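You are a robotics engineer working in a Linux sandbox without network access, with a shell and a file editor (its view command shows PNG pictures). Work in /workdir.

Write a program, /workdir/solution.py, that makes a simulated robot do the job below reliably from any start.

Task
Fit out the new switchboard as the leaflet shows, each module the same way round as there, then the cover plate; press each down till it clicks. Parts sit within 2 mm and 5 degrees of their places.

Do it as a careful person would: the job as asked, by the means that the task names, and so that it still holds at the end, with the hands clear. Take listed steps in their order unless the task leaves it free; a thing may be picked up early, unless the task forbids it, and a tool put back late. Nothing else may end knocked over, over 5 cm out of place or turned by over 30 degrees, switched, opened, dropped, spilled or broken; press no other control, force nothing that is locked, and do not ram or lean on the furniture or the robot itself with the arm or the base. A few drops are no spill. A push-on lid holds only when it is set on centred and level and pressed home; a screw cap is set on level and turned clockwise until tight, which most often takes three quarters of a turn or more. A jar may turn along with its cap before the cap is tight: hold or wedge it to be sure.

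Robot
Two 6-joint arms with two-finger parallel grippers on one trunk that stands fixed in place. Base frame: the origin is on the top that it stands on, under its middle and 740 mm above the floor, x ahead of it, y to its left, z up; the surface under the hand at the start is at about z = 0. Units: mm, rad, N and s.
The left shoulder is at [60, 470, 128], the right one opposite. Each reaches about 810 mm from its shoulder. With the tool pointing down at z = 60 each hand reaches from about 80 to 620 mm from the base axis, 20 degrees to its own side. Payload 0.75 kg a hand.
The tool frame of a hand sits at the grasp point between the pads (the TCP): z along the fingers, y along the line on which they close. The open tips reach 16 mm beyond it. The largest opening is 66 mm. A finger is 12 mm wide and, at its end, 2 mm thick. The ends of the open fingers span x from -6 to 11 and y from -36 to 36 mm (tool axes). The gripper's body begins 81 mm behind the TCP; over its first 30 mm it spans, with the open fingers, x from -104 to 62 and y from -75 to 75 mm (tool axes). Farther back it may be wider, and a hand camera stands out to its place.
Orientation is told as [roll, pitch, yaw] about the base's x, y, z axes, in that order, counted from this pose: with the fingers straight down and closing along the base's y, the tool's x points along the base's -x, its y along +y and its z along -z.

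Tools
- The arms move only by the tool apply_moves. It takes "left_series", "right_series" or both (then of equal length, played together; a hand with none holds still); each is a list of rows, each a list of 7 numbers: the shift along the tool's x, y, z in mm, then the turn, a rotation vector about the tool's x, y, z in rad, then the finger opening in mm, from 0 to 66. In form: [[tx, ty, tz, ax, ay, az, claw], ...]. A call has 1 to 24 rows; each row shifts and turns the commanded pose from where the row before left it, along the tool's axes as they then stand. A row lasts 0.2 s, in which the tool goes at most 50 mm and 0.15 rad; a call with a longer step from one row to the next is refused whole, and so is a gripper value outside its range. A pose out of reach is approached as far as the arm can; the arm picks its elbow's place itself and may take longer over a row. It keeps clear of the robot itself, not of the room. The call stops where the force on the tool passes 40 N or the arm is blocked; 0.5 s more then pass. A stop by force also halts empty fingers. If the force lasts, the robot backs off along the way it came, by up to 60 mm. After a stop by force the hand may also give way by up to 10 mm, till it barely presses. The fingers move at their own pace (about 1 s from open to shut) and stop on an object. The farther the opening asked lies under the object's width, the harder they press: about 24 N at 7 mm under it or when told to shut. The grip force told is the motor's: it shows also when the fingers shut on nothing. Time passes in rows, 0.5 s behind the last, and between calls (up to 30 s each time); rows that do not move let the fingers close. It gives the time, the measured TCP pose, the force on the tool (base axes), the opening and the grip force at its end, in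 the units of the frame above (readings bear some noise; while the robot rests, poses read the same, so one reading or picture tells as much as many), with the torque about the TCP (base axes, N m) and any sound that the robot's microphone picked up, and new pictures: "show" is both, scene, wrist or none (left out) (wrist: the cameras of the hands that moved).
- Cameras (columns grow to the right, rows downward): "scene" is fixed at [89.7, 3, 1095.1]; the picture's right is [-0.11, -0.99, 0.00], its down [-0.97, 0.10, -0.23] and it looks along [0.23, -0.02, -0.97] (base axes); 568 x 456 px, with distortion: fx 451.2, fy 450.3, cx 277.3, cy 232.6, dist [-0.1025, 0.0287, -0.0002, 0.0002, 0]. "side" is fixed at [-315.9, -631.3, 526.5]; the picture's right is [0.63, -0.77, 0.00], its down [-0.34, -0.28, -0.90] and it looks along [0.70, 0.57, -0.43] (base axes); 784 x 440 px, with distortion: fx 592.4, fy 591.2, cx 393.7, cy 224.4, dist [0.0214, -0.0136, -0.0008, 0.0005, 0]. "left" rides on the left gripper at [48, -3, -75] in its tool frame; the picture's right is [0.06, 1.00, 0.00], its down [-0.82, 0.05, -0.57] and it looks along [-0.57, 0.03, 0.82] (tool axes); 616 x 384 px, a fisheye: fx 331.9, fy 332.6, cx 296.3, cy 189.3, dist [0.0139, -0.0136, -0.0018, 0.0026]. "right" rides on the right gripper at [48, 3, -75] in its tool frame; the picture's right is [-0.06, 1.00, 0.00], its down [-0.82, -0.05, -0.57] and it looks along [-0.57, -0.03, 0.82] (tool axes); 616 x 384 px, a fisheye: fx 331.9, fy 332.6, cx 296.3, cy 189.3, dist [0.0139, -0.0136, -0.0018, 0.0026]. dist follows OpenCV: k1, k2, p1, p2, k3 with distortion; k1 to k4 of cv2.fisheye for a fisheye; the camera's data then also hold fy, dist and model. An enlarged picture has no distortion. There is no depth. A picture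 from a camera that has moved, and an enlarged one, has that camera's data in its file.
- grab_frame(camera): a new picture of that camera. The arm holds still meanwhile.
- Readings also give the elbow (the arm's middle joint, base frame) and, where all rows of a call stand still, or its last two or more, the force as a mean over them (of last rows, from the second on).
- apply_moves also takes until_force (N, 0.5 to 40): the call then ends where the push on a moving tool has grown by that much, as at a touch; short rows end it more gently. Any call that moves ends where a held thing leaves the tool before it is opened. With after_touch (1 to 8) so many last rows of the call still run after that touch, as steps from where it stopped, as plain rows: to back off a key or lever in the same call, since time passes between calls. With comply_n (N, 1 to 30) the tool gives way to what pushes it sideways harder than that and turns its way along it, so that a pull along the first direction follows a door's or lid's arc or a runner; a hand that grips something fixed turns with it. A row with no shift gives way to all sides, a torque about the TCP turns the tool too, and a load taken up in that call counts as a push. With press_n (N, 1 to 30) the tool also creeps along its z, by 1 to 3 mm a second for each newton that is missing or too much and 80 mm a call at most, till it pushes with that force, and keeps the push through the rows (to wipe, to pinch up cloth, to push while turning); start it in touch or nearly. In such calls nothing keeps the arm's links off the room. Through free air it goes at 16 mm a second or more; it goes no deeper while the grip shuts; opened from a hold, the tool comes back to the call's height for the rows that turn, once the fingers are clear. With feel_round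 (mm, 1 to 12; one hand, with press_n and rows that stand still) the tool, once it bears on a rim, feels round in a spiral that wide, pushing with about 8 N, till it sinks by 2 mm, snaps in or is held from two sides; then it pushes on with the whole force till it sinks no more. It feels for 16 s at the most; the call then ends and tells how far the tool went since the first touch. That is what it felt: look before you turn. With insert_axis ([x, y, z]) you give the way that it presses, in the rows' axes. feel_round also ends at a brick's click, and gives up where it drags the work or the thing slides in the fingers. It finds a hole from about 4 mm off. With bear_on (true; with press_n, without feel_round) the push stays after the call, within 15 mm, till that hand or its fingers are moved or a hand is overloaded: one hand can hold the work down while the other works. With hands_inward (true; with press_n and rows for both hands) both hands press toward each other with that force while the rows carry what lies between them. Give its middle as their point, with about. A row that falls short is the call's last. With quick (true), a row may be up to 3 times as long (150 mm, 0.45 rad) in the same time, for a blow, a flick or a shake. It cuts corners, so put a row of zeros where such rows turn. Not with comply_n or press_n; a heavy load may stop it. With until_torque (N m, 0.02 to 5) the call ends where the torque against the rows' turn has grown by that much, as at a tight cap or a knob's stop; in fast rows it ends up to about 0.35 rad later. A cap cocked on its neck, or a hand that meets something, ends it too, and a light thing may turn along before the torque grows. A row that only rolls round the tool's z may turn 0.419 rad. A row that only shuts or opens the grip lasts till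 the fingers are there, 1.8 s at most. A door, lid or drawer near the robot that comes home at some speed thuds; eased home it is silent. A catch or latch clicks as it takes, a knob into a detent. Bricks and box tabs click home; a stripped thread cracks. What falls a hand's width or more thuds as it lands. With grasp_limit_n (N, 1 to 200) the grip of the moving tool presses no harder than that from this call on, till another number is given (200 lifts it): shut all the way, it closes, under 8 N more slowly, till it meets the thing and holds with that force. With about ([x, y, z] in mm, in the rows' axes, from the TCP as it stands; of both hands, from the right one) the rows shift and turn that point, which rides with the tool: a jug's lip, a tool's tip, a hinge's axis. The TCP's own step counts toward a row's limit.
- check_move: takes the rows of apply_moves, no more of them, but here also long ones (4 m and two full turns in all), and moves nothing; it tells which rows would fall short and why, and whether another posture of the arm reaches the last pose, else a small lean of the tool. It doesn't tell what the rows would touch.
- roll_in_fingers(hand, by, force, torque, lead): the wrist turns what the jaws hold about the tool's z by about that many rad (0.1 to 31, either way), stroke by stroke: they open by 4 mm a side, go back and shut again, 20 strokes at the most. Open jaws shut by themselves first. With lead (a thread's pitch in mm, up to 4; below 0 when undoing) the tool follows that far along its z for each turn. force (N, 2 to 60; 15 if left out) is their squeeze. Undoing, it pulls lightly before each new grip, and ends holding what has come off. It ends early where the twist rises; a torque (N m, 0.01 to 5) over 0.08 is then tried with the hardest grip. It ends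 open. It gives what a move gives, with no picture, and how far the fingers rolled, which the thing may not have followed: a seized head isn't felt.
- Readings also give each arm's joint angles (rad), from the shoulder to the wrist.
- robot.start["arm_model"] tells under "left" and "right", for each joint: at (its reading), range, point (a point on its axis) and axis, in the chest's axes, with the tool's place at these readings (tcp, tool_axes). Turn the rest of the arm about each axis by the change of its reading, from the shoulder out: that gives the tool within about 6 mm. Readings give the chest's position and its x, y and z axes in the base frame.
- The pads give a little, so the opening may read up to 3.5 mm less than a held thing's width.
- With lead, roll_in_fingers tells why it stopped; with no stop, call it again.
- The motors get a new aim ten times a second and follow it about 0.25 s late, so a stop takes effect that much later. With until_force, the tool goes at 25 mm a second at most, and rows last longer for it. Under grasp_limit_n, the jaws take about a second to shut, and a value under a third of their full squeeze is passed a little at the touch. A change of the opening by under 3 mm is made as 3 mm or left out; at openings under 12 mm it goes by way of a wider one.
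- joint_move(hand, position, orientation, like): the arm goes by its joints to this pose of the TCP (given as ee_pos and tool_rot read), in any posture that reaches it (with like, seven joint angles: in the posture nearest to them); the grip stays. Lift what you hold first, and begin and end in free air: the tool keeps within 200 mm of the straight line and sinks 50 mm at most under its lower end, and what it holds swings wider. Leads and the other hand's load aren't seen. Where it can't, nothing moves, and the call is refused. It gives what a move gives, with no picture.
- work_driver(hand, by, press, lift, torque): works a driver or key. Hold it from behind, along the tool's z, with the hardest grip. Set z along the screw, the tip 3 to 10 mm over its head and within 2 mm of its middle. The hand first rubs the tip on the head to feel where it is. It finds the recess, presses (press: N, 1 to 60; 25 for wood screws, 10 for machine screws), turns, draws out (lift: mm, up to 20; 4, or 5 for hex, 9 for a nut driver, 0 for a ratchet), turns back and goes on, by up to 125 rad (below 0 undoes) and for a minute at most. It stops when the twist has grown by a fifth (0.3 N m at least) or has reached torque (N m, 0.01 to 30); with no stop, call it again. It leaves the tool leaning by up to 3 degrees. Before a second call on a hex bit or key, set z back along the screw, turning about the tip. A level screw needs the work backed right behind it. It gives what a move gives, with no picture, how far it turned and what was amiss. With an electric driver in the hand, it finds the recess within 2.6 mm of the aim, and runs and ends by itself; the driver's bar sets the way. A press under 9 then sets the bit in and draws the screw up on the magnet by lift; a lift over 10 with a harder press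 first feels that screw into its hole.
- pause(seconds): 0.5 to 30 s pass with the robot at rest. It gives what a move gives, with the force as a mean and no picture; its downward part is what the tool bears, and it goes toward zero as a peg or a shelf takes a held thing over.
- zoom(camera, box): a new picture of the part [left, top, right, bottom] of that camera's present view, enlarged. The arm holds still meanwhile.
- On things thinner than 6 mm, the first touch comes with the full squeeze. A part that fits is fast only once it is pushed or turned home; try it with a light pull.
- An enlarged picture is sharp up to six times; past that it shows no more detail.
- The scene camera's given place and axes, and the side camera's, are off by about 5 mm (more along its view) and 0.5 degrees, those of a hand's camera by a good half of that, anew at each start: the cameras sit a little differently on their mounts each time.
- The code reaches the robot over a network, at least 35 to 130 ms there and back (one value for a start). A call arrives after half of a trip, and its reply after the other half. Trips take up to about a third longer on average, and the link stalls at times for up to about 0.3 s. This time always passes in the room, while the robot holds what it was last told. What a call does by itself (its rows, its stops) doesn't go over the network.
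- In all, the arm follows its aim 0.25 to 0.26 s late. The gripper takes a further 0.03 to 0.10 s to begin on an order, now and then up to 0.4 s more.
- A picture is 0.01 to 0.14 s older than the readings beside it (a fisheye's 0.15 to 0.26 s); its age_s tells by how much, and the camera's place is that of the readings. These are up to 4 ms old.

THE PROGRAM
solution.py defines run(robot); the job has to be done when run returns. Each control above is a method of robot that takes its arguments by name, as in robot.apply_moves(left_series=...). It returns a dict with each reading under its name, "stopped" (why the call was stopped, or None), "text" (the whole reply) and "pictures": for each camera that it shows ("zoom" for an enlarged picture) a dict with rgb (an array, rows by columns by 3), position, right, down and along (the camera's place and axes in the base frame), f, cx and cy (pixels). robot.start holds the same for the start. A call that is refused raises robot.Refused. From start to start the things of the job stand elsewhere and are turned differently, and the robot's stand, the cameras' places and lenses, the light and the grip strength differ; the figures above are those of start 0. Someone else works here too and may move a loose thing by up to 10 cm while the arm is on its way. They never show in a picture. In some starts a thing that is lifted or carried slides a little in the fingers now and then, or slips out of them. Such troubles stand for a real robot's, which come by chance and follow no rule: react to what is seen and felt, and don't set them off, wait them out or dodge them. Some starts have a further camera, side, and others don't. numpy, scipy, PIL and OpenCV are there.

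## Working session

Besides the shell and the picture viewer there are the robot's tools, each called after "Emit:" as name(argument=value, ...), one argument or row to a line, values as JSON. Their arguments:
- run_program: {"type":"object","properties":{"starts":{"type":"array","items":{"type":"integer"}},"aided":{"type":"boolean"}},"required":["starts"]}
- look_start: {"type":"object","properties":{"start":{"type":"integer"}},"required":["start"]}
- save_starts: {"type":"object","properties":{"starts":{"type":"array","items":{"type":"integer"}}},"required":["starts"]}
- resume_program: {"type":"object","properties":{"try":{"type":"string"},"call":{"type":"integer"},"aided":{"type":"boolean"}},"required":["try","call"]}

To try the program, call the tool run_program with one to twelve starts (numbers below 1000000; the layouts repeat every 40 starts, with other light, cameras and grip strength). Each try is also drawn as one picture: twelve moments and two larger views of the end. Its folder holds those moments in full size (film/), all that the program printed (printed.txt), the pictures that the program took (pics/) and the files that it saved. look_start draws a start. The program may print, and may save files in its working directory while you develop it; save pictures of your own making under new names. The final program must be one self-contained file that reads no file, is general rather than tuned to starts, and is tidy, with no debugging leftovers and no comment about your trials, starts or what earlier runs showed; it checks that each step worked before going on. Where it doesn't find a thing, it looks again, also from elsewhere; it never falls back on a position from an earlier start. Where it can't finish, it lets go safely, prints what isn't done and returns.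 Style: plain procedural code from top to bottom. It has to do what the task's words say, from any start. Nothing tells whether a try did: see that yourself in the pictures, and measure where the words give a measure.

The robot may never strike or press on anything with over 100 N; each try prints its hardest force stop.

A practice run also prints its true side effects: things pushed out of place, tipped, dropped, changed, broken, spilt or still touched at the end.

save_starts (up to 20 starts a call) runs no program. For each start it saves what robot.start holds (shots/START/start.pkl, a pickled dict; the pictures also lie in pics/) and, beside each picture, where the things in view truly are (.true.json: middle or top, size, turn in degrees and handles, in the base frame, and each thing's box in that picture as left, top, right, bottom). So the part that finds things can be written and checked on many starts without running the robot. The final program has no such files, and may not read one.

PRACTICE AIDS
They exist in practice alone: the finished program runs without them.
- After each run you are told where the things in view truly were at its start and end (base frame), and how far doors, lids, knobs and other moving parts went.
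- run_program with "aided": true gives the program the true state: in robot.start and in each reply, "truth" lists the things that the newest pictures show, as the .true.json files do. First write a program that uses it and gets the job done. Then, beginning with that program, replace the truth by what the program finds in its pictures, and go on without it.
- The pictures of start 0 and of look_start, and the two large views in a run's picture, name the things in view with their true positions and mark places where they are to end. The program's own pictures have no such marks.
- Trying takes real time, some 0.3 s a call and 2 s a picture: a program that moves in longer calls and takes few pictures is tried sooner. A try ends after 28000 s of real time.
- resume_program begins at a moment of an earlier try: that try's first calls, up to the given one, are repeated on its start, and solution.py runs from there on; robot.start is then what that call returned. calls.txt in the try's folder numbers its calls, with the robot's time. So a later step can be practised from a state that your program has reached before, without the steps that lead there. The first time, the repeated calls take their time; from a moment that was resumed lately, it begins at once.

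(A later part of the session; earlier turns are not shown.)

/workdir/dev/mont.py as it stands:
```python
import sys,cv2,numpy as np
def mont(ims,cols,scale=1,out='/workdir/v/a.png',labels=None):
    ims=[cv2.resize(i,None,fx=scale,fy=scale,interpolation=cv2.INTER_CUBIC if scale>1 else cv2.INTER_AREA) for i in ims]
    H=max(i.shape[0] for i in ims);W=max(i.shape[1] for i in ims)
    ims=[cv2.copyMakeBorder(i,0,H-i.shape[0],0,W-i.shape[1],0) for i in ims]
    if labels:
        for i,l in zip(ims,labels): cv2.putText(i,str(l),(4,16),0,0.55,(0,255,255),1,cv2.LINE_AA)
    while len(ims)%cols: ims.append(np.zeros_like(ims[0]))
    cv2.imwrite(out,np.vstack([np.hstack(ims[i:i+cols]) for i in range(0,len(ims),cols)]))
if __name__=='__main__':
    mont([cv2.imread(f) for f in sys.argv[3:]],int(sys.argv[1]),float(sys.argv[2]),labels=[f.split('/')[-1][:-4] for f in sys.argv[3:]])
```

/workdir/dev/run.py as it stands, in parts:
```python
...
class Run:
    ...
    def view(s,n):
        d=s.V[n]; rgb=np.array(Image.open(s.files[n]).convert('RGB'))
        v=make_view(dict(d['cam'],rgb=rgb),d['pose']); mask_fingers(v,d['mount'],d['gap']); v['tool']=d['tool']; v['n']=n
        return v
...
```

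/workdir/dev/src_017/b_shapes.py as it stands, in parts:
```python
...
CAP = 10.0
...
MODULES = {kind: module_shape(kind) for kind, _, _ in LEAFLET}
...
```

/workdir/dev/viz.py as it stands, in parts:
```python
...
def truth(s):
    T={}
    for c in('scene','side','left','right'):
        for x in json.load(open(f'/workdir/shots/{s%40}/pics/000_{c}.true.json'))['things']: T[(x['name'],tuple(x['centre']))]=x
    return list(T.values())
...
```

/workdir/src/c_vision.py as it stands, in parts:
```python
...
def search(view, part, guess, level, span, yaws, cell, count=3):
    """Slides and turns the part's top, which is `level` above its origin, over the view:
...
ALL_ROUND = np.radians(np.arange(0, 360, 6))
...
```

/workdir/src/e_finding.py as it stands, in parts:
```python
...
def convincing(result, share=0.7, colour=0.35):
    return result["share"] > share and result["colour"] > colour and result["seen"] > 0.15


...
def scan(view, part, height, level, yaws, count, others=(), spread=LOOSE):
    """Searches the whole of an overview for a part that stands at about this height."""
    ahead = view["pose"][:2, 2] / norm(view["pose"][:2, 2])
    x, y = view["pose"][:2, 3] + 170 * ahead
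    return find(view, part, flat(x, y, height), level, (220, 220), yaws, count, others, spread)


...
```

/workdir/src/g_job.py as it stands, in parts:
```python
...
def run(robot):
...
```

View /workdir/v/a.png

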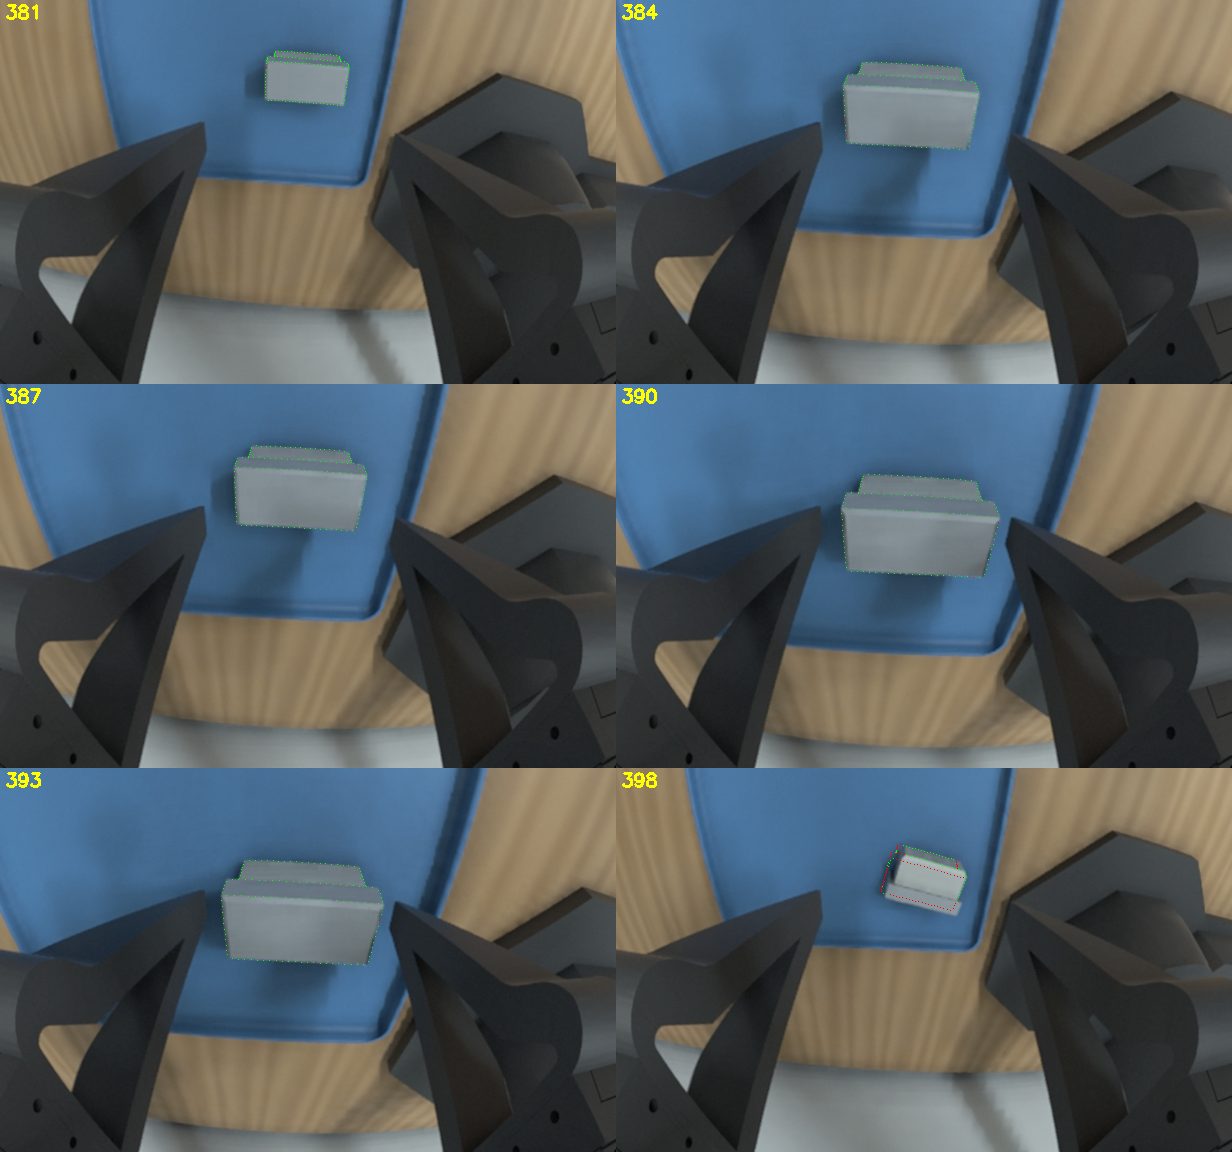

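```bash
cd /workdir && cat dev/viz.py | head -40; cat > /tmp/a.py <<'E'
exec(open('/workdir/dev/viz.py').read())
t=truth(0); print(type(t)); 
import json
print(json.dumps(t,default=str)[:1500])
E
python3 -W ignore /tmp/a.py
```

```text
import sys,pickle,json,glob,time
sys.path.insert(0,'/workdir/dev')
from mont import mont
exec(''.join(open(f).read() for f in sorted(glob.glob('/workdir/src/*.py'))))
np.set_printoptions(precision=2,suppress=True,linewidth=200)
def draw(view,items,gamma=0.75,scale=1,mask=True):
    im=(255*(view['rgb'][:,:,::-1]/255.)**gamma).astype(np.uint8)
    if mask: im[cv2.morphologyEx(view['free'],cv2.MORPH_GRADIENT,np.ones((2,2),np.uint8))>0]=(255,0,255)
    im=cv2.resize(im,None,fx=scale,fy=scale,interpolation=cv2.INTER_CUBIC)
    for k,(part,pose) in enumerate(items):
        e,t,a,tr,bl=find_edges(view,part,pose,2,[x for j,x in enumerate(items) if j!=k])
        px=project(view,apply(inverse(view['pose'])@pose,e[:,:3]))
        for u,v,w in zip(px+a*bl[:,None]*.3,t,tr):
            cv2.circle(im,tuple(np.round((u+.5)*scale-.5).astype(int)),1 if scale>1 else 0,(0,255,0) if w>.3 and norm(u-v)<1 else (0,0,255),-1)
    return im
def truth(s):
    T={}
    for c in('scene','side','left','right'):
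        for x in json.load(open(f'/workdir/shots/{s%40}/pics/000_{c}.true.json'))['things']: T[(x['name'],tuple(x['centre']))]=x
    return list(T.values())
def tpose(s,name,z):
    t=[x for x in truth(s) if x['name']==name][0];return flat(*t['centre'][:2],z,np.radians(t['yaw']))
def show6(T): return np.r_[T[:3,3],np.degrees(Rotation.from_matrix(T[:3,:3]).as_euler('xyz'))]
<class 'list'>
[{"name": "switchboard box", "centre": [333.0, -13.0, 24.0], "size": [225.0, 159.0, 47.0], "yaw": -88.0, "tilt": 0, "foot_top_z": [0.0, 47.0], "box": [572, -74, 661, 77]}, {"name": "white switch module", "centre": [407.0, 405.0, 20.0], "size": [23.0, 44.0, 31.0], "yaw": -87.0, "tilt": 0, "foot_top_z": [4.0, 35.0]}, {"name": "white switch module", "centre": [329.0, 239.0, 20.0], "size": [23.0, 44.0, 31.0], "yaw": -87.0, "tilt": 0, "foot_top_z": [4.0, 35.0]}, {"name": "white switch module", "centre": [412.0, 299.0, 20.0], "size": [23.0, 44.0, 31.0], "yaw": -87.0, "tilt": 0, "foot_top_z": [4.0, 35.0]}, {"name": "white switch module", "centre": [321.0, 400.0, 20.0], "size": [23.0, 44.0, 31.0], "yaw": -87.0, "tilt": 0, "foot_top_z": [4.0, 35.0]}, {"name": "fan regulator module", "centre": [332.0, 180.0, 24.0], "size": [46.0, 44.0, 39.0], "yaw": -87.0, "tilt": 0, "foot_top_z": [4.0, 43.0]}, {"name": "pilot lamp module", "centre": [409.0, 352.0, 19.0], "size": [23.0, 44.0, 30.0], "yaw": -87.0, "tilt": 0, "foot_top_z": [4.0, 35.0]}, {"name": "red switch module", "centre": [326.0, 294.0, 20.0], "size": [23.0, 44.0, 31.0], "yaw": -87.0, "tilt": 0, "foot_top_z": [4.0, 35.0]}, {"name": "socket module", "centre": [418.0, 184.0, 18.0], "size": [46.0, 44.0, 28.0], "yaw": -87.0, "tilt": 0, "foot_top_z": [4.0, 32.0]}, {"name": "charger module", "centre": [415.0, 244.0, 18.0], "size": [23.0, 44.0, 28.0],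 "yaw": -87.0, "tilt": 0, "foot_top_z": [4.0, 32.0]}, {"name": "blank module", "centre": [3
```

```bash
cd /workdir && cat > /tmp/a.py <<'E'
exec(open('/workdir/dev/viz.py').read())
names=set()
for s in range(40):
    T=truth(s); names|={t['name'] for t in T}
    M=np.array([t['centre'] for t in T if t['name'].endswith('module')])
    g=lambda k:[t for t in T if k in t['name']]
    L=g('leaflet'); b=g('switchboard box')[0]; c=g('cover plate')
    print(s,'mod x',M[:,0].min(),M[:,0].max(),'y',M[:,1].min(),M[:,1].max(),'box',b['centre'][:2],'cov',c[0]['centre'][:2] if c else None,'leaf',(L[0]['centre'],L[0]['yaw']) if L else None)
print(len(names))
E
python3 -W ignore /tmp/a.py
```

```text
0 mod x 321.0 418.0 y 180.0 405.0 box [333.0, -13.0] cov [293.0, -314.0] leaf None
1 mod x 324.0 421.0 y 160.0 385.0 box [296.0, -33.0] cov [427.0, -418.0] leaf None
2 mod x 327.0 432.0 y 185.0 413.0 box [237.0, -29.0] cov [329.0, -404.0] leaf None
3 mod x 331.0 433.0 y 164.0 391.0 box [335.0, -8.0] cov [205.0, -211.0] leaf ([625.0, 7.0, 133.0], -90.0)
4 mod x 331.0 419.0 y 162.0 384.0 box [315.0, -15.0] cov [316.0, -434.0] leaf ([630.0, -60.0, 133.0], -89.0)
5 mod x 326.0 430.0 y 166.0 393.0 box [349.0, -54.0] cov [291.0, -362.0] leaf ([621.0, -20.0, 133.0], -88.0)
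6 mod x 360.0 450.0 y 187.0 409.0 box [327.0, -18.0] cov [253.0, -337.0] leaf None
7 mod x 321.0 427.0 y 152.0 380.0 box [318.0, -34.0] cov [259.0, -376.0] leaf None
8 mod x 333.0 429.0 y 186.0 410.0 box [363.0, -27.0] cov [331.0, -430.0] leaf ([617.0, -16.0, 133.0], -90.0)
9 mod x 340.0 430.0 y 170.0 392.0 box [299.0, -27.0] cov [299.0, -396.0] leaf None
10 mod x 314.0 430.0 y 193.0 424.0 box [326.0, -13.0] cov [294.0, -336.0] leaf ([620.0, 20.0, 133.0], -90.0)
11 mod x 299.0 436.0 y 176.0 411.0 box [280.0, -17.0] cov [268.0, -303.0] leaf None
12 mod x 227.0 313.0 y 214.0 435.0 box [195.0, 25.0] cov [260.0, -344.0] leaf None
13 mod x 325.0 427.0 y 183.0 410.0 box [251.0, -32.0] cov [441.0, -391.0] leaf None
14 mod x 213.0 344.0 y 220.0 454.0 box [259.0, 3.0] cov [240.0, -385.0] leaf None
15 mod x 279.0 396.0 y 222.0 453.0 box [286.0, 20.0] cov [299.0, -343.0] leaf None
16 mod x 339.0 432.0 y 178.0 402.0 box [312.0, -38.0] cov [386.0, -410.0] leaf None
17 mod x 344.0 437.0 y 165.0 389.0 box [235.0, -22.0] cov [232.0, -294.0] leaf ([621.0, -106.0, 133.0], -92.0)
18 mod x 217.0 322.0 y 226.0 454.0 box [275.0, 59.0] cov [223.0, -304.0] leaf None
19 mod x 301.0 398.0 y 188.0 413.0 box [314.0, 18.0] cov [396.0, -326.0] leaf None
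20 mod x 331.0 421.0 y 177.0 400.0 box [373.0, -19.0] cov [310.0, -312.0] leaf ([627.0, 33.0, 133.0], -92.0)
21 mod x 362.0 450.0 y 156.0 378.0 box [368.0, -45.0] cov [285.0, -330.0] leaf ([632.0, -73.0, 133.0], -90.0)
22 mod x 323.0 449.0 y 178.0 412.0 box [307.0, -24.0] cov [309.0, -404.0] leaf None
23 mod x 333.0 419.0 y 182.0 403.0 box [326.0, -8.0] cov [252.0, -277.0] leaf None
24 mod x 325.0 442.0 y 220.0 451.0 box [244.0, 23.0] cov [268.0, -351.0] leaf None
25 mod x 230.0 321.0 y 219.0 442.0 box [261.0, 21.0] cov [175.0, -248.0] leaf None
26 mod x 332.0 420.0 y 177.0 399.0 box [370.0, -17.0] cov [261.0, -294.0] leaf None
27 mod x 355.0 444.0 y 145.0 367.0 box [304.0, -22.0] cov [242.0, -243.0] leaf ([618.0, -27.0, 133.0], -90.0)
28 mod x 277.0 376.0 y 235.0 460.0 box [306.0, 30.0] cov [182.0, -269.0] leaf None
29 mod x 360.0 452.0 y 183.0 406.0 box [231.0, -23.0] cov [336.0, -323.0] leaf ([626.0, -36.0, 133.0], -92.0)
30 mod x 311.0 443.0 y 163.0 397.0 box [310.0, -12.0] cov [242.0, -239.0] leaf None
31 mod x 355.0 442.0 y 178.0 399.0 box [346.0, -32.0] cov [359.0, -417.0] leaf ([622.0, -31.0, 133.0], -91.0)
32 mod x 342.0 443.0 y 182.0 408.0 box [234.0, -29.0] cov [300.0, -400.0] leaf None
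33 mod x 326.0 440.0 y 164.0 395.0 box [306.0, -51.0] cov [360.0, -394.0] leaf ([618.0, -13.0, 133.0], -90.0)
34 mod x 358.0 451.0 y 177.0 401.0 box [305.0, -16.0] cov [363.0, -386.0] leaf ([631.0, -34.0, 133.0], -89.0)
35 mod x 352.0 449.0 y 172.0 397.0 box [345.0, -5.0] cov [335.0, -335.0] leaf ([627.0, -57.0, 133.0], -89.0)
36 mod x 319.0 425.0 y 126.0 354.0 box [307.0, -38.0] cov [383.0, -394.0] leaf ([624.0, -42.0, 133.0], -89.0)
37 mod x 216.0 334.0 y 220.0 451.0 box [204.0, 52.0] cov [262.0, -295.0] leaf None
38 mod x 314.0 426.0 y 171.0 401.0 box [374.0, 11.0] cov [283.0, -226.0] leaf ([625.0, -25.0, 133.0], -89.0)
39 mod x 213.0 302.0 y 213.0 435.0 box [187.0, 13.0] cov [77.0, -224.0] leaf None
13
```

```bash
cd /workdir && cat > dev/slides.py <<'E'
import sys,glob,re,numpy as np
for d in sorted(glob.glob('/workdir/runs/%s_*'%sys.argv[1]),key=lambda d:int(d.split('start')[-1])):
    out=[];cur=None
    for l in open(d+'/trace.txt'):
        m=re.search(r'grasp \w+ (\w+) True.*held \[(.*?)\]',l)
        if m:
            cur=[m[1],np.array(m[2].split(),float),None]; out.append(cur)
        m=re.search(r'observe \w+ held \[(.*?)\]',l)
        if m and cur: cur[2]=np.array(m[1].split(),float)
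    r=open(d+'/replies.txt').read()
    slack=[m[0] for m in re.findall(r'^(#\d+).*claw=0 .*gap=(\d\d\.\d) grip=(\d\.\d|1[0-4]\.\d) ',r,re.M)]
    print(d.split('_')[-1],len(out),'net',r.count('snap')-r.count('pop'),[(k[:3],round(b[2]-a[2],1),round(b[4]-a[4])) for k,a,b in out if b is not None and (b[2]-a[2]>1.4 or abs(b[4]-a[4])>3)],slack)
E
python3 dev/slides.py 019 | sed 's/np.float64//g'; grep -B1 -A0 "left the tool" runs/01[5-8]*/replies.txt | sed -E 's/ w=[^ ]* apply_moves//; s/ q=\[[^]]*\]//; s/rot=[^]]*\]//' | cut -c1-200
```

```text
start1 13 net 11 [('whi', (1.9), 1), ('cha', (1.5), 0)] []
start5 17 net 11 [('bla', (2.8), 0)] []
start9 13 net 11 [] []
start12 13 net 11 [('whi', (2.0), 0), ('pil', (2.5), 0)] []
start13 12 net 11 [('cov', (5.5), 0)] []
start16 16 net 11 [] []
start17 11 net 11 [('whi', (2.9), -1), ('bla', (2.9), 0)] []
start18 12 net 10 [('whi', (3.9), -2), ('whi', (3.1), 0), ('cov', (1.9), 19)] []
start21 14 net 11 [('whi', (7.2), 0), ('whi', (1.6), 0), ('whi', (2.5), 0), ('fan', (8.2), 0), ('red', (3.3), -2), ('soc', (9.7), -4), ('cov', (3.8), 0)] []
start25 9 net 9 [('whi', (3.7), -1)] ['#395']
start37 13 net 9 [('bla', (5.2), -1), ('bla', (5.4), 0)] []
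start39 12 net 11 [('whi', (3.7), -1)] []
runs/015_start13/replies.txt-#655 t=683.6 right rows=2 claw=0 p=[245.6, -38.1, 123.6]  F=[0.8, 0.7, -7.7] gap=19.9 grip=28.0
runs/015_start13/replies.txt:#656 t=689.5 right rows=24 claw=0 p=[461.8, -357.1, 133.1]  F=[2.6, 0.3, 1.6] gap=0.0 grip=22.2 | stopped in row 24 (right hand): the held thing left the tool; the command
--
runs/015_start13/replies.txt-#881 t=915.3 right rows=24 claw=0 p=[470.3, -339.3, 132.2]  F=[-10.5, -3.8, -3.0] gap=20.0 grip=28.1
runs/015_start13/replies.txt:#882 t=917.8 right rows=7 claw=0 p=[464.7, -347.1, 57.9]  F=[-1.2, -1.3, -0.2] gap=0.0 grip=22.1 | stopped in row 7 (right hand): the held thing left the tool; the command
--
runs/015_start9/replies.txt-#359 t=348.7 left rows=4 claw=0 p=[341.3, 170.1, 122.5]  F=[1.2, -1.1, -4.7] gap=39.9 grip=0.1
runs/015_start9/replies.txt:#360 t=349.9 left rows=7 claw=0 p=[339.6, 164.6, 127.2]  F=[-0.4, -0.3, 0.5] gap=0.0 grip=17.7 | stopped in row 1 (left hand): the held thing left the tool; the commanded p
--
runs/017_start17/replies.txt-#316 t=332.6 left rows=1 claw=0 p=[438.8, 174.7, 39.3]  F=[-4.2, 3.3, 2.2] gap=43.1 grip=21.0
runs/017_start17/replies.txt:#317 t=334.7 left rows=4 claw=0 p=[439.1, 174.9, 116.9]  F=[-4.8, 3.1, -2.7] gap=0.0 grip=15.5 | stopped in row 4 (left hand): the held thing left the tool; the commanded 
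--
runs/017_start37/replies.txt-#337 t=366.9 left rows=1 claw=0 p=[303.0, 226.7, 41.4]  F=[-0.7, 1.6, 3.9] gap=42.9 grip=21.6
runs/017_start37/replies.txt:#338 t=369.1 left rows=4 claw=0 p=[300.2, 227.8, 126.9]  F=[1.4, -1.8, 1.1] gap=0.0 grip=17.3 | stopped in row 4 (left hand): the held thing left the tool; the commanded p
```

```bash
cd /workdir && for s in 1 5 9 12 13 16 21 39; do echo "== $s"; grep -E "grasp \w+ \w+ False|confirm_module \w+ None|observe False|put_back|press_on \w+ False|feed_in False" runs/019_start$s/trace.txt | cut -c1-110; done; awk '/STEP 9/{f=1} f' runs/019_start39/trace.txt | grep -v "   fit" | grep -v hold_over| cut -c1-150 | head -30; sed -n '523,526p;572,577p' runs/019_start39/replies.txt | sed -E 's/ w=[^ ]* apply_moves//' | cut -c1-330
```

```text
== 1
#91 press_on left False F=-1.3
#113 press_on left False F=1.0
#125 grasp left white False gap 59.5 lean -22 held None
#210 confirm_module left None F=-1.3
#269 confirm_module left None F=-0.9
#609 observe False held None at None
== 5
#192 press_on left False F=0.5
#211 press_on left False F=6.3
#268 grasp left fan False gap 60.3 lean -22 held None
#272 confirm_module left None F=0.1
#275 confirm_module left None F=1.3
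== 9
#236 press_on left False F=2.8
#254 press_on left False F=-0.9
#272 press_on left False F=3.2
#289 grasp left fan False gap 60.3 lean -22 held None
== 12
#368 grasp left socket False gap 60.4 lean 0 held None
#503 observe False held None at None
== 13
#33 grasp left white False gap 60.1 lean 0 held None
#84 confirm_module left None F=-1.0
#129 confirm_module left None F=-3.1
#177 confirm_module left None F=-0.4
#261 press_on left False F=4.1
#450 confirm_module left None F=-1.5
#454 confirm_module left None F=-1.2
== 16
#33 grasp left white False gap 60.0 lean 0 held None
#111 confirm_module left None F=0.2
#191 confirm_module left None F=0.1
#269 confirm_module left None F=-2.4
== 21
#332 observe False held [-0.8 -0.1 -4.2 -0.1 -0.  -0.1] at [93.6 43.5 35.8 -0.2  0.  -0.2]
#343 observe False held [-0.8 -0.1 -4.2 -0.  -0.1 -0. ] at [91.8 43.6 37.  -0.4  0.9  0.1]
#360 observe False held [-0.7 -0.1 -0.3  0.1 -1.7  0.1] at [94.5 44.8 24.6  0.1 -0.2  0.1]
#372 put_back left None F=-5.1
== 39
#74 press_on left False F=2.5
#88 press_on left False F=-0.5
#172 press_on left False F=-0.2
#186 press_on left False F=-0.4
#384 press_on left False F=-0.4
#399 press_on left False F=1.1
#528 grasp left blank False gap 59.4 lean -15 held None
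#569 fit_module STEP 9 left True
#574    find in 574 cover 0.72/m0.32/c0.85/82 [ 429.3 -150.2   18.6    0.2    3.1    0.2] | 0.50/m0.31/c0.64/81 [ 469.6 -151.9   19.4    0.    -1.1   
#574    find in 574 cover 0.72/m0.32/c0.85/83 [ 429.  -150.4   19.1    0.3    3.3    0.3]
#574    find in 574 cover 0.73/m0.33/c0.87/87 [ 436.9 -148.2   15.4    0.8    3.8    0.5]
#574    find in 574 cover 0.73/m0.32/c0.86/83 [ 423.4 -152.5   22.9    0.1    3.5    0.4]
#574    find in 574 cover 0.70/m0.38/c0.81/99 [ 454.6 -147.7   15.     2.1    9.1    3.4]
#574    find in 574 cover 0.51/m0.30/c0.71/78 [ 457.  -155.    24.5   -0.7   -3.5   -3.5]
#574    find in 574 cover 0.74/m0.34/c0.87/88 [ 435.1 -148.3   15.     0.3    3.1    0.1]
#574    find in 574 cover 0.73/m0.35/c0.87/92 [ 445.9 -146.8   13.1    1.3    5.5    1.4]
#574    find in 574 cover 0.72/m0.32/c0.86/83 [ 427.7 -150.9   19.8    0.1    3.3    0.2]
#574    find in 574 cover 0.71/m0.40/c0.76/104 [ 462.1 -145.9   11.4    2.2    9.6    3.7]
#574    find in 574 cover 0.50/m0.30/c0.68/79 [ 464.8 -152.9   20.8   -0.4   -2.6   -3. ]
#574    find in 574 cover 0.76/m0.34/c0.86/89 [ 433.8 -148.6   15.5    0.2    3.     0. ]
#574    find in 574 cover 0.75/m0.34/c0.88/90 [ 440.6 -146.5   11.8    0.6    3.1    0.1]
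#574    find in 574 cover 0.72/m0.32/c0.86/83 [ 428.6 -150.7   19.4    0.1    3.4    0.3]
#574    find in 574 cover 0.71/m0.40/c0.78/104 [ 460.4 -145.9   11.2    2.     9.     3.4]
#574    find in 574 cover 0.50/m0.30/c0.69/78 [ 463.2 -153.2   20.9   -0.8   -3.3   -3.4]
#577    find in 577 cover 0.19/m0.19/c0.20/67 [ 477.3  -91.8   18.2   -1.9   -2.  -156.2] | 0.19/m0.19/c0.13/67 [ 487.8 -105.5   18.2   -1.6   -5.  -1
#580    find in 580 cover 0.49/m0.49/c0.68/173 [ 493.8 -103.2   14.4    0.3   -0.5   88.2] | 0.36/m0.36/c0.72/119 [ 473.  -102.9   16.2    3.1    0.  
#580    find in 580 cover 0.48/m0.48/c0.70/169 [ 495.6 -103.1   13.1   -0.    -0.4   88.2]
#580    find in 580 cover 0.33/m0.33/c0.45/116 [ 485.1 -103.1   17.1    6.6   -0.6   89.1]
#580    find in 580 cover 0.53/m0.53/c0.72/194 [ 501.6 -103.2    8.9   -7.1    0.6   87.3]
#580    find in 580 cover 0.31/m0.31/c0.72/105 [ 471.8 -104.7   14.8   -1.1    4.5   88.1]
#580    find in 580 cover 0.29/m0.29/c0.78/113 [ 503.2 -107.4   15.5    0.6   -4.2   76.7]
#580    find in 580 cover 0.52/m0.52/c0.70/195 [ 506.8 -103.1    5.5   -8.4    1.    87. ]
#580    find in 580 cover 0.48/m0.48/c0.73/174 [ 499.9 -102.8   10.    -0.5   -0.5   88.2]
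#580    find in 580 cover 0.36/m0.36/c0.81/129 [ 498.7 -103.2   12.   -16.    -0.2   86.4]
#580    find in 580 cover 0.42/m0.42/c0.65/164 [ 506.4 -107.9    5.7   -8.5    4.2   82.6]
#580    find in 580 cover 0.30/m0.30/c0.59/118 [ 501.5 -108.9    9.6   -7.1   -7.1   76.7]
#580    find in 580 cover 0.52/m0.52/c0.70/195 [ 506.8 -103.1    5.5   -8.4    1.    87. ]
#523 t=548.6 w=0.0+1.1 pause 
#524 t=None w=0.0+2.0 grab_frame left
#525 t=552.6 left rows=24 claw=60 p=[167.6, 383.4, 92.9] rot=[0.283, 0.152, 0.216] F=[-0.2, -0.4, 3.8] gap=59.4 grip=0.0 q=[0.738, -0.401, 0.0, 2.477, -0.042, 1.384, 0.948] | left hand out of reach, approached as far as the arm can: row 16 (row 16: the arm would meet the robot's body; short by 3.0 mm and 0.105 rad)
#526 t=553.7 w=0.0+0.9 pause 
#572 t=609.6 right rows=3 claw=66 p=[195.7, -351.0, 185.8] rot=[-0.028, 0.035, -0.009] F=[-0.1, -0.1, 3.2] gap=66.1 grip=0.0 q=[0.717, -0.562, 0.0, 2.227, 0.002, 1.52, 0.724]
#573 t=610.7 w=0.0+1.0 pause 
#574 t=None w=0.0+1.8 grab_frame right
#575 t=615.5 right rows=23 claw=66 p=[381.4, -204.9, 139.4] rot=[-0.004, 0.07, 2.386] F=[6.2, 5.4, 0.4] gap=66.1 grip=0.0 q=[0.723, 0.216, 0.0, 1.588, -0.072, 1.326, -1.648] | stopped in row 20 (right hand): the arm was blocked; the commanded pose is now the measured one
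#576 t=616.6 w=0.0+1.1 pause 
#577 t=None w=0.0+1.7 grab_frame right
```

```bash
cd /workdir && for a in "1 40 130" "9 205 292" "39 40 92" "39 355 402" "13 235 275"; do set -- $a; echo "== $1"; grep -v "   fi" runs/019_start$1/trace.txt | awk -v a=$2 -v b=$3 '{n=substr($1,2)+0; if (n>=a && n<=b) print}' | grep -E "grasp|press_on|seat_|insert|hold_over 2.0" | cut -c1-110;  grep heard runs/019_start$1/replies.txt | awk -v a=$2 -v b=$3 '{n=substr($1,2)+0; if (n>=a && n<=b) print $1, $NF}'; done
```

```text
== 1
#40 grasp left white True gap 42.7 lean 22 held [-0.8 -0.   0.5 -0.3 21.1  0.2]
#56 hold_over 2.0 -> [ 0.1  0.5  2.7  0.1  0.2 -0.1] F=0.2
#58 insert_module left True F=-3.2
#69 press_on left True F=-1.1
#72 seat_height left 3.8789210074155136 F=-4.0
#91 press_on left False F=-1.3
#94 seat_height left 0.5880109938624116 F=-4.0
#113 press_on left False F=1.0
#116 seat_height left 0.25123408799689884 F=-4.1
#116 seat_module left True F=-4.1
#125 grasp left white False gap 59.5 lean -22 held None
#68 snap
== 9
#216 hold_over 2.0 -> [0.3 0.2 6.  0.2 0.  0.2] F=7.4
#218 insert_module left True F=-1.3
#236 press_on left False F=2.8
#239 seat_height left 1.5250042230299172 F=0.1
#254 press_on left False F=-0.9
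#257 seat_height left 1.3250719542131932 F=-3.7
#272 press_on left False F=3.2
#275 seat_height left 1.3098570136320618 F=-4.1
#275 seat_module left False F=-4.1
#289 grasp left fan False gap 60.3 lean -22 held None
== 39
#48 hold_over 2.0 -> [ 0.4 -0.3  4.4  0.2  0.2 -0.3] F=7.7
#50 insert_module left True F=-0.2
#58 press_on left True F=1.0
#61 seat_height left 4.274677344725291 F=-4.3
#74 press_on left False F=2.5
#77 seat_height left -0.5025770206463562 F=-5.5
#88 press_on left False F=-0.5
#91 seat_height left -0.09817389033818102 F=-3.5
#91 seat_module left True F=-3.5
#57 snap
== 39
#359 hold_over 2.0 -> [ 0.5  0.3  3.3  0.3 -0.  -0.1] F=4.9
#361 insert_module left True F=-0.8
#368 press_on left True F=0.8
#371 seat_height left 4.507851051740531 F=-5.9
#384 press_on left False F=-0.4
#387 seat_height left 0.15778879809694502 F=-2.3
#399 press_on left False F=1.1
#402 seat_height left -0.5981511605139573 F=-4.5
#402 seat_module left True F=-4.5
#367 snap
== 13
#243 hold_over 2.0 -> [ 0.4 -0.4  3.2 -0.1  0.3  0. ] F=3.9
#245 insert_module left True F=0.4
#261 press_on left False F=4.1
#264 seat_height left 1.6754348903252279 F=-4.8
#270 press_on left True F=5.6
#273 seat_height left 0.47407767061944384 F=-3.8
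#273 seat_module left True F=-3.8
#269 snap
```

```bash
cd /workdir && sed -n 216,256p runs/019_start9/replies.txt | grep apply | sed -E 's/ w=[^ ]* apply_moves left//; s/ q=\[([^,]*), ([^,]*), [^,]*, ([^,]*),[^]]*\]/ q=\1 \2 \3/; s/ grip=[^ ]*//' | cut -c1-150; grep -v "   fi" runs/019_start9/trace.txt | awk '{n=substr($1,2)+0; if (n>=180 && n<=350) print}' | grep -E "plan|grasp|press_on|seat_|insert|confirm" | cut -c1-110; sed -n 246,270p runs/019_start13/replies.txt | grep apply | sed -E 's/ w=[^ ]* apply_moves left//; s/ q=\[([^,]*), ([^,]*), [^,]*, ([^,]*),[^]]*\]/ q=\1 \2 \3/; s/ grip=[^ ]*//' | cut -c1-150
```

```text
#216 t=231.9 rows=3 claw=0 p=[333.5, -69.6, 67.3] rot=[0.031, -0.286, -1.321] F=[0.6, 0.0, 7.4] gap=43.0 q=1.091 0.771 0.942
#217 t=232.7 rows=1 claw=0 p=[333.5, -69.6, 67.3] rot=[0.031, -0.286, -1.321] F=[-1.1, 2.8, -1.0] gap=43.0 q=1.091 0.771 0.942
#218 t=233.8 rows=1 claw=54 p=[334.3, -69.1, 67.5] rot=[0.033, -0.286, -1.321] F=[-0.3, 2.0, -1.3] gap=54.0 q=1.089 0.771 0.942
#219 t=235.0 rows=3 claw=54 p=[334.2, -79.3, 109.4] rot=[0.026, -0.277, -1.318] F=[-7.9, 16.1, -3.1] gap=54.0 q=1.096 0.819 0.712
#220 t=236.6 rows=1 claw=0 p=[334.1, -79.0, 109.9] rot=[0.024, -0.273, -1.318] F=[-8.6, 17.2, -3.9] gap=0.0 q=1.096 0.822 0.705
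#221 t=237.7 rows=2 claw=0 p=[335.3, -78.7, 98.3] rot=[0.026, -0.272, -1.318] F=[4.9, -10.2, 3.1] gap=0.0 q=1.094 0.822 0.742
#222 t=238.9 rows=3 claw=0 p=[335.7, -78.8, 88.8] rot=[0.028, -0.279, -1.319] F=[1.1, -1.9, 4.9] gap=0.0 q=1.094 0.819 0.784
#223 t=239.7 rows=1 claw=0 p=[335.8, -78.9, 88.9] rot=[0.026, -0.279, -1.32] F=[3.2, -8.2, 7.6] gap=0.0 q=1.094 0.817 0.784
#224 t=240.5 rows=1 claw=0 p=[336.1, -79.3, 88.5] rot=[0.028, -0.284, -1.319] F=[4.7, -9.4, 12.7] gap=0.0 q=1.093 0.815 0.789
#225 t=241.3 rows=1 claw=0 p=[336.0, -79.6, 88.7] rot=[0.028, -0.292, -1.319] F=[3.6, -7.2, 14.8] gap=0.0 q=1.093 0.808 0.803
#226 t=242.2 rows=1 claw=0 p=[336.3, -80.1, 88.7] rot=[0.03, -0.297, -1.319] F=[2.3, -6.3, 16.2] gap=0.0 q=1.093 0.806 0.81
#227 t=243.0 rows=1 claw=0 p=[336.6, -80.7, 88.4] rot=[0.03, -0.304, -1.319] F=[2.7, -5.0, 18.0] gap=0.0 q=1.093 0.803 0.817
#228 t=243.8 rows=1 claw=0 p=[336.6, -80.7, 88.4] rot=[0.031, -0.307, -1.319] F=[1.2, -3.2, 19.1] gap=0.0 q=1.093 0.799 0.826
#229 t=244.6 rows=1 claw=0 p=[336.9, -81.3, 88.5] rot=[0.033, -0.316, -1.32] F=[1.2, -1.9, 20.6] gap=0.0 q=1.093 0.794 0.836
#230 t=245.5 rows=1 claw=0 p=[336.9, -81.2, 88.5] rot=[0.033, -0.319, -1.319] F=[0.2, -1.7, 23.6] gap=0.0 q=1.093 0.791 0.843
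#231 t=246.3 rows=1 claw=0 p=[337.3, -82.0, 88.8] rot=[0.035, -0.326, -1.319] F=[0.2, 0.0, 25.5] gap=0.0 q=1.093 0.787 0.848
#232 t=247.1 rows=1 claw=0 p=[337.3, -82.1, 88.6] rot=[0.035, -0.328, -1.32] F=[-0.4, 1.1, 28.1] gap=0.0 q=1.093 0.787 0.852
#233 t=247.9 rows=1 claw=0 p=[338.1, -83.5, 88.3] rot=[0.037, -0.337, -1.319] F=[0.7, -0.9, 30.6] gap=0.0 q=1.093 0.785 0.857
#234 t=248.8 rows=1 claw=0 p=[338.1, -83.5, 88.3] rot=[0.037, -0.34, -1.321] F=[-3.5, 4.5, 31.8] gap=0.0 q=1.093 0.784 0.862
#235 t=249.6 rows=1 claw=0 p=[338.8, -85.3, 88.5] rot=[0.038, -0.351, -1.321] F=[-1.8, 2.4, 33.2] gap=0.0 q=1.093 0.784 0.864
#236 t=251.2 rows=5 claw=0 p=[338.9, -84.9, 89.0] rot=[0.038, -0.356, -1.32] F=[-0.5, 1.7, 2.8] gap=0.0 q=1.093 0.775 0.878
#237 t=252.0 rows=1 claw=0 p=[338.0, -83.5, 99.2] rot=[0.035, -0.342, -1.321] F=[2.1, -2.9, -2.9] gap=0.0 q=1.091 0.775 0.84
#240 t=254.3 rows=2 claw=0 p=[336.8, -78.6, 114.0] rot=[0.026, -0.286, -1.321] F=[-7.9, 17.4, -2.9] gap=0.0 q=1.091 0.813 0.707
#241 t=255.2 rows=1 claw=0 p=[336.8, -78.6, 114.1] rot=[0.028, -0.287, -1.321] F=[-7.0, 13.7, -2.2] gap=0.0 q=1.091 0.813 0.707
#242 t=256.4 rows=3 claw=0 p=[336.0, -79.8, 99.9] rot=[0.023, -0.274, -1.319] F=[1.0, -2.0, 3.5] gap=0.0 q=1.093 0.831 0.719
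#243 t=257.6 rows=3 claw=0 p=[336.2, -81.1, 88.5] rot=[0.021, -0.279, -1.323] F=[5.5, -9.7, 12.1] gap=0.0 q=1.093 0.833 0.756
#244 t=258.4 rows=1 claw=0 p=[336.6, -81.9, 88.4] rot=[0.021, -0.283, -1.325] F=[4.3, -7.7, 15.3] gap=0.0 q=1.093 0.833 0.757
#245 t=259.3 rows=1 claw=0 p=[336.6, -81.8, 88.4] rot=[0.023, -0.289, -1.324] F=[2.7, -5.3, 16.2] gap=0.0 q=1.093 0.826 0.771
#246 t=260.1 rows=1 claw=0 p=[336.7, -82.2, 88.4] rot=[0.023, -0.293, -1.325] F=[2.5, -4.0, 18.2] gap=0.0 q=1.093 0.822 0.778
#247 t=260.9 rows=1 claw=0 p=[336.8, -83.0, 88.4] rot=[0.024, -0.298, -1.325] F=[2.9, -3.4, 19.8] gap=0.0 q=1.093 0.822 0.782
#248 t=261.7 rows=1 claw=0 p=[337.3, -83.5, 88.2] rot=[0.026, -0.304, -1.323] F=[2.1, -1.7, 20.4] gap=0.0 q=1.093 0.819 0.785
#249 t=262.6 rows=1 claw=0 p=[337.2, -83.5, 88.2] rot=[0.026, -0.307, -1.323] F=[0.3, -1.3, 22.1] gap=0.0 q=1.093 0.815 0.794
#250 t=263.4 rows=1 claw=0 p=[337.4, -83.9, 88.1] rot=[0.028, -0.312, -1.323] F=[0.2, -0.6, 27.0] gap=0.0 q=1.093 0.813 0.801
#251 t=264.2 rows=1 claw=0 p=[337.8, -85.2, 88.6] rot=[0.03, -0.319, -1.323] F=[-0.8, 3.7, 24.3] gap=0.0 q=1.093 0.812 0.805
#252 t=265.0 rows=1 claw=0 p=[338.1, -86.1, 88.4] rot=[0.031, -0.326, -1.323] F=[-1.1, 3.6, 27.1] gap=0.0 q=1.093 0.812 0.806
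#253 t=265.9 rows=1 claw=0 p=[338.1, -86.2, 88.3] rot=[0.033, -0.331, -1.323] F=[1.7, -0.8, 33.7] gap=0.0 q=1.094 0.806 0.815
#254 t=267.3 rows=4 claw=0 p=[338.5, -86.1, 89.3] rot=[0.031, -0.33, -1.323] F=[-6.8, 13.1, -0.9] gap=0.0 q=1.093 0.806 0.812
#255 t=268.1 rows=1 claw=0 p=[337.8, -85.1, 102.1] rot=[0.03, -0.323, -1.323] F=[-4.0, 8.5, -3.9] gap=0.0 q=1.093 0.806 0.768
#182 press_on left True F=6.3
#185 seat_height left 0.4467328349744122 F=1.1
#185 seat_module left True F=1.1
#185 plan direct 0.9 None
#189 confirm_module left [337.4 165.1  21.2  -0.5   0.4 -89.5] F=-0.6
#189 plan direct 0.9 None
#200 grasp left fan True gap 43.0 lean -15 held [ -1.    0.   -3.5   0.2 -15.    0.2]
#218 insert_module left True F=-1.3
#236 press_on left False F=2.8
#239 seat_height left 1.5250042230299172 F=0.1
#254 press_on left False F=-0.9
#257 seat_height left 1.3250719542131932 F=-3.7
#272 press_on left False F=3.2
#275 seat_height left 1.3098570136320618 F=-4.1
#275 seat_module left False F=-4.1
#275 plan direct 1.2 None
#279 confirm_module left [327.7 -65.3  58.1   0.8   0.6 -77.3] F=0.3
#279 plan direct 1.2 None
#289 grasp left fan False gap 60.3 lean -22 held None
#289 plan direct 1.2 None
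#293 confirm_module left [327.5 -67.1  53.7   0.4   1.  -77. ] F=-1.0
#293 plan lengthwise to right 6.2 [-95. -45.]
#307 grasp left fan True gap 43.0 lean -15 held [  0.7  -0.    0.7   0.3 -15.1   0.2]
#321 plan direct 0.1 None
#324 confirm_module right [229.9  46.5  65.2   0.3   0.2 -76.7] F=-2.0
#324 plan direct 0.1 None
#335 grasp right fan True gap 43.0 lean -7 held [  1.1  -0.   -5.3   0.4  -7.2 179.7]
#246 t=274.0 rows=3 claw=54 p=[293.1, -75.8, 111.5] rot=[-0.033, -0.286, -1.215] F=[-6.0, 15.0, -2.4] gap=54.0 q=1.15 0.696 0.93
#247 t=275.6 rows=1 claw=0 p=[292.7, -76.2, 111.4] rot=[-0.038, -0.283, -1.213] F=[-1.9, 4.8, 1.5] gap=0.0 q=1.15 0.7 0.923
#248 t=276.6 rows=2 claw=0 p=[293.8, -77.7, 104.2] rot=[-0.032, -0.293, -1.218] F=[3.1, -6.4, 2.9] gap=0.0 q=1.15 0.702 0.948
#249 t=278.3 rows=4 claw=0 p=[293.8, -78.2, 92.8] rot=[-0.028, -0.302, -1.218] F=[1.7, -3.9, 9.0] gap=0.0 q=1.152 0.702 0.986
#250 t=279.1 rows=1 claw=0 p=[293.8, -78.4, 92.8] rot=[-0.026, -0.304, -1.22] F=[3.0, -7.1, 12.1] gap=0.0 q=1.152 0.702 0.988
#251 t=279.9 rows=1 claw=0 p=[294.1, -78.8, 92.5] rot=[-0.026, -0.307, -1.22] F=[2.5, -6.0, 14.1] gap=0.0 q=1.152 0.7 0.991
#252 t=280.7 rows=1 claw=0 p=[294.2, -79.3, 92.6] rot=[-0.024, -0.316, -1.218] F=[2.7, -4.6, 15.5] gap=0.0 q=1.152 0.696 1.0
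#253 t=281.5 rows=1 claw=0 p=[294.2, -79.1, 92.5] rot=[-0.024, -0.323, -1.218] F=[1.1, -4.1, 17.3] gap=0.0 q=1.152 0.689 1.014
#254 t=282.3 rows=1 claw=0 p=[294.4, -79.8, 92.7] rot=[-0.024, -0.326, -1.218] F=[0.4, 0.0, 17.9] gap=0.0 q=1.152 0.689 1.014
#255 t=283.1 rows=1 claw=0 p=[294.9, -80.8, 92.5] rot=[-0.022, -0.335, -1.218] F=[0.5, -0.5, 20.9] gap=0.0 q=1.154 0.688 1.021
#256 t=284.0 rows=1 claw=0 p=[294.9, -80.8, 92.4] rot=[-0.023, -0.339, -1.218] F=[0.2, 0.1, 24.2] gap=0.0 q=1.154 0.684 1.026
#257 t=284.8 rows=1 claw=0 p=[295.3, -81.7, 92.6] rot=[-0.022, -0.346, -1.218] F=[0.4, 1.3, 26.5] gap=0.0 q=1.154 0.682 1.031
#258 t=285.6 rows=1 claw=0 p=[295.3, -81.8, 92.6] rot=[-0.022, -0.349, -1.218] F=[-0.9, 1.7, 31.6] gap=0.0 q=1.154 0.681 1.035
#259 t=286.5 rows=1 claw=0 p=[296.0, -83.4, 92.6] rot=[-0.021, -0.36, -1.218] F=[-0.8, 1.9, 30.7] gap=0.0 q=1.154 0.681 1.038
#260 t=287.3 rows=1 claw=0 p=[296.0, -83.4, 92.5] rot=[-0.021, -0.363, -1.218] F=[-0.1, 2.0, 35.9] gap=0.0 q=1.154 0.679 1.044
#261 t=288.7 rows=4 claw=0 p=[296.1, -82.5, 93.2] rot=[-0.018, -0.372, -1.218] F=[1.8, -2.0, 4.1] gap=0.0 q=1.154 0.668 1.061
#262 t=289.6 rows=1 claw=0 p=[295.0, -79.8, 99.1] rot=[-0.019, -0.353, -1.216] F=[-0.1, -0.7, -5.0] gap=0.0 q=1.154 0.667 1.038
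#265 t=291.8 rows=2 claw=0 p=[292.8, -77.1, 121.4] rot=[-0.026, -0.295, -1.225] F=[-7.2, 14.7, -3.2] gap=0.0 q=1.154 0.691 0.908
#266 t=292.6 rows=1 claw=0 p=[292.8, -77.3, 121.6] rot=[-0.026, -0.295, -1.225] F=[-6.7, 14.4, -3.8] gap=0.0 q=1.154 0.693 0.906
#267 t=294.1 rows=4 claw=0 p=[292.5, -77.1, 103.2] rot=[-0.032, -0.29, -1.222] F=[0.6, -1.9, 3.7] gap=0.0 q=1.152 0.7 0.953
#268 t=295.3 rows=3 claw=0 p=[293.4, -77.7, 92.8] rot=[-0.033, -0.295, -1.217] F=[2.5, -8.0, 10.8] gap=0.0 q=1.15 0.705 0.981
#269 t=296.1 rows=1 claw=0 p=[293.4, -77.7, 91.7] rot=[-0.033, -0.298, -1.216] F=[3.0, -6.2, 12.7] gap=0.0 q=1.15 0.703 0.986 | heard: snap
#270 t=296.9 rows=1 claw=0 p=[293.5, -77.6, 91.9] rot=[-0.035, -0.298, -1.211] F=[1.8, -3.1, 5.6] gap=0.0 q=1.15 0.703 0.988
```

```bash
cd /workdir && cat > /tmp/a.py <<'E'
exec(open('/workdir/dev/run.py').read()); R=Run('019_start25')
ns=[n for n in R.V if n>400 and R.V[n]['tool'][2,3]>170][:22]; print(ns)
from multiprocessing import Pool
def job(n):
    v=R.view(n); out=[]
    for kind in MODULES:
        for r in scan(v,MODULES[kind],21,CAP,ALL_ROUND[::2],7,[],[5,5,4,.04,.04,.15]):
            if r['pose'][0,3]>400 and convincing(r,.65,-1) and r['share']+r['colour']>1: out.append((kind,round(r['share'],2),round(r['colour'],2),round(r['marks'],2),r['pose'][:2,3].round()))
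    return n,R.V[n]['name'],out
with Pool(4) as p:
    for x in p.map(job,ns): print(x)
E
nproc; time python3 -W ignore /tmp/a.py | sed 's/np.float[0-9]*//g; s/array//g'
```

```text
2
[406, 409, 412, 415, 418, 421, 427, 430, 438, 441, 454, 457, 476, 479, 485, 488, 513, 516, 547, 550, 553, 556]
(406, 'left', [])
(409, 'left', [])
(412, 'left', [('red', (0.69), 1.0, (0.49), ([520., 180.]))])
(415, 'left', [])
(418, 'left', [])
(421, 'left', [])
(427, 'left', [])
(430, 'left', [('blank', (0.72), 0.42, 1.0, ([463.,  73.]))])
(438, 'left', [])
(441, 'left', [])
(454, 'right', [('white', (0.66), 0.9, (0.73), ([ 480., -139.])), ('white', (0.67), 0.72, (0.71), ([487., -96.])), ('fan', (0.69), 0.59, (0.79), ([ 484., -126.])), ('blank', (0.83), 0.86, 1.0, ([ 486., -138.]))])
(457, 'right', [])
(476, 'right', [])
(479, 'right', [])
(485, 'right', [('white', (0.8), 1.0, (0.99), ([ 531., -114.])), ('white', (0.77), 1.0, (0.98), ([532., -94.])), ('white', (0.71), 0.91, (1.0), ([ 533., -103.])), ('white', (0.68), 0.59, (0.73), ([ 533., -136.])), ('blank', (0.82), 0.98, 1.0, ([532., -94.])), ('blank', (0.79), 0.98, 1.0, ([ 533., -114.])), ('blank', (0.68), 1.0, 1.0, ([ 533., -136.])), ('blank', (0.68), 1.0, 1.0, ([ 535., -103.]))])
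(488, 'right', [])
(513, 'right', [('blank', (0.79), 1.0, 1.0, ([462.,  67.]))])
(516, 'right', [])
(547, 'right', [])
(550, 'right', [])
(553, 'right', [])
(556, 'right', [])
real	0m14.211s
user	0m26.165s
sys	0m0.833s
```

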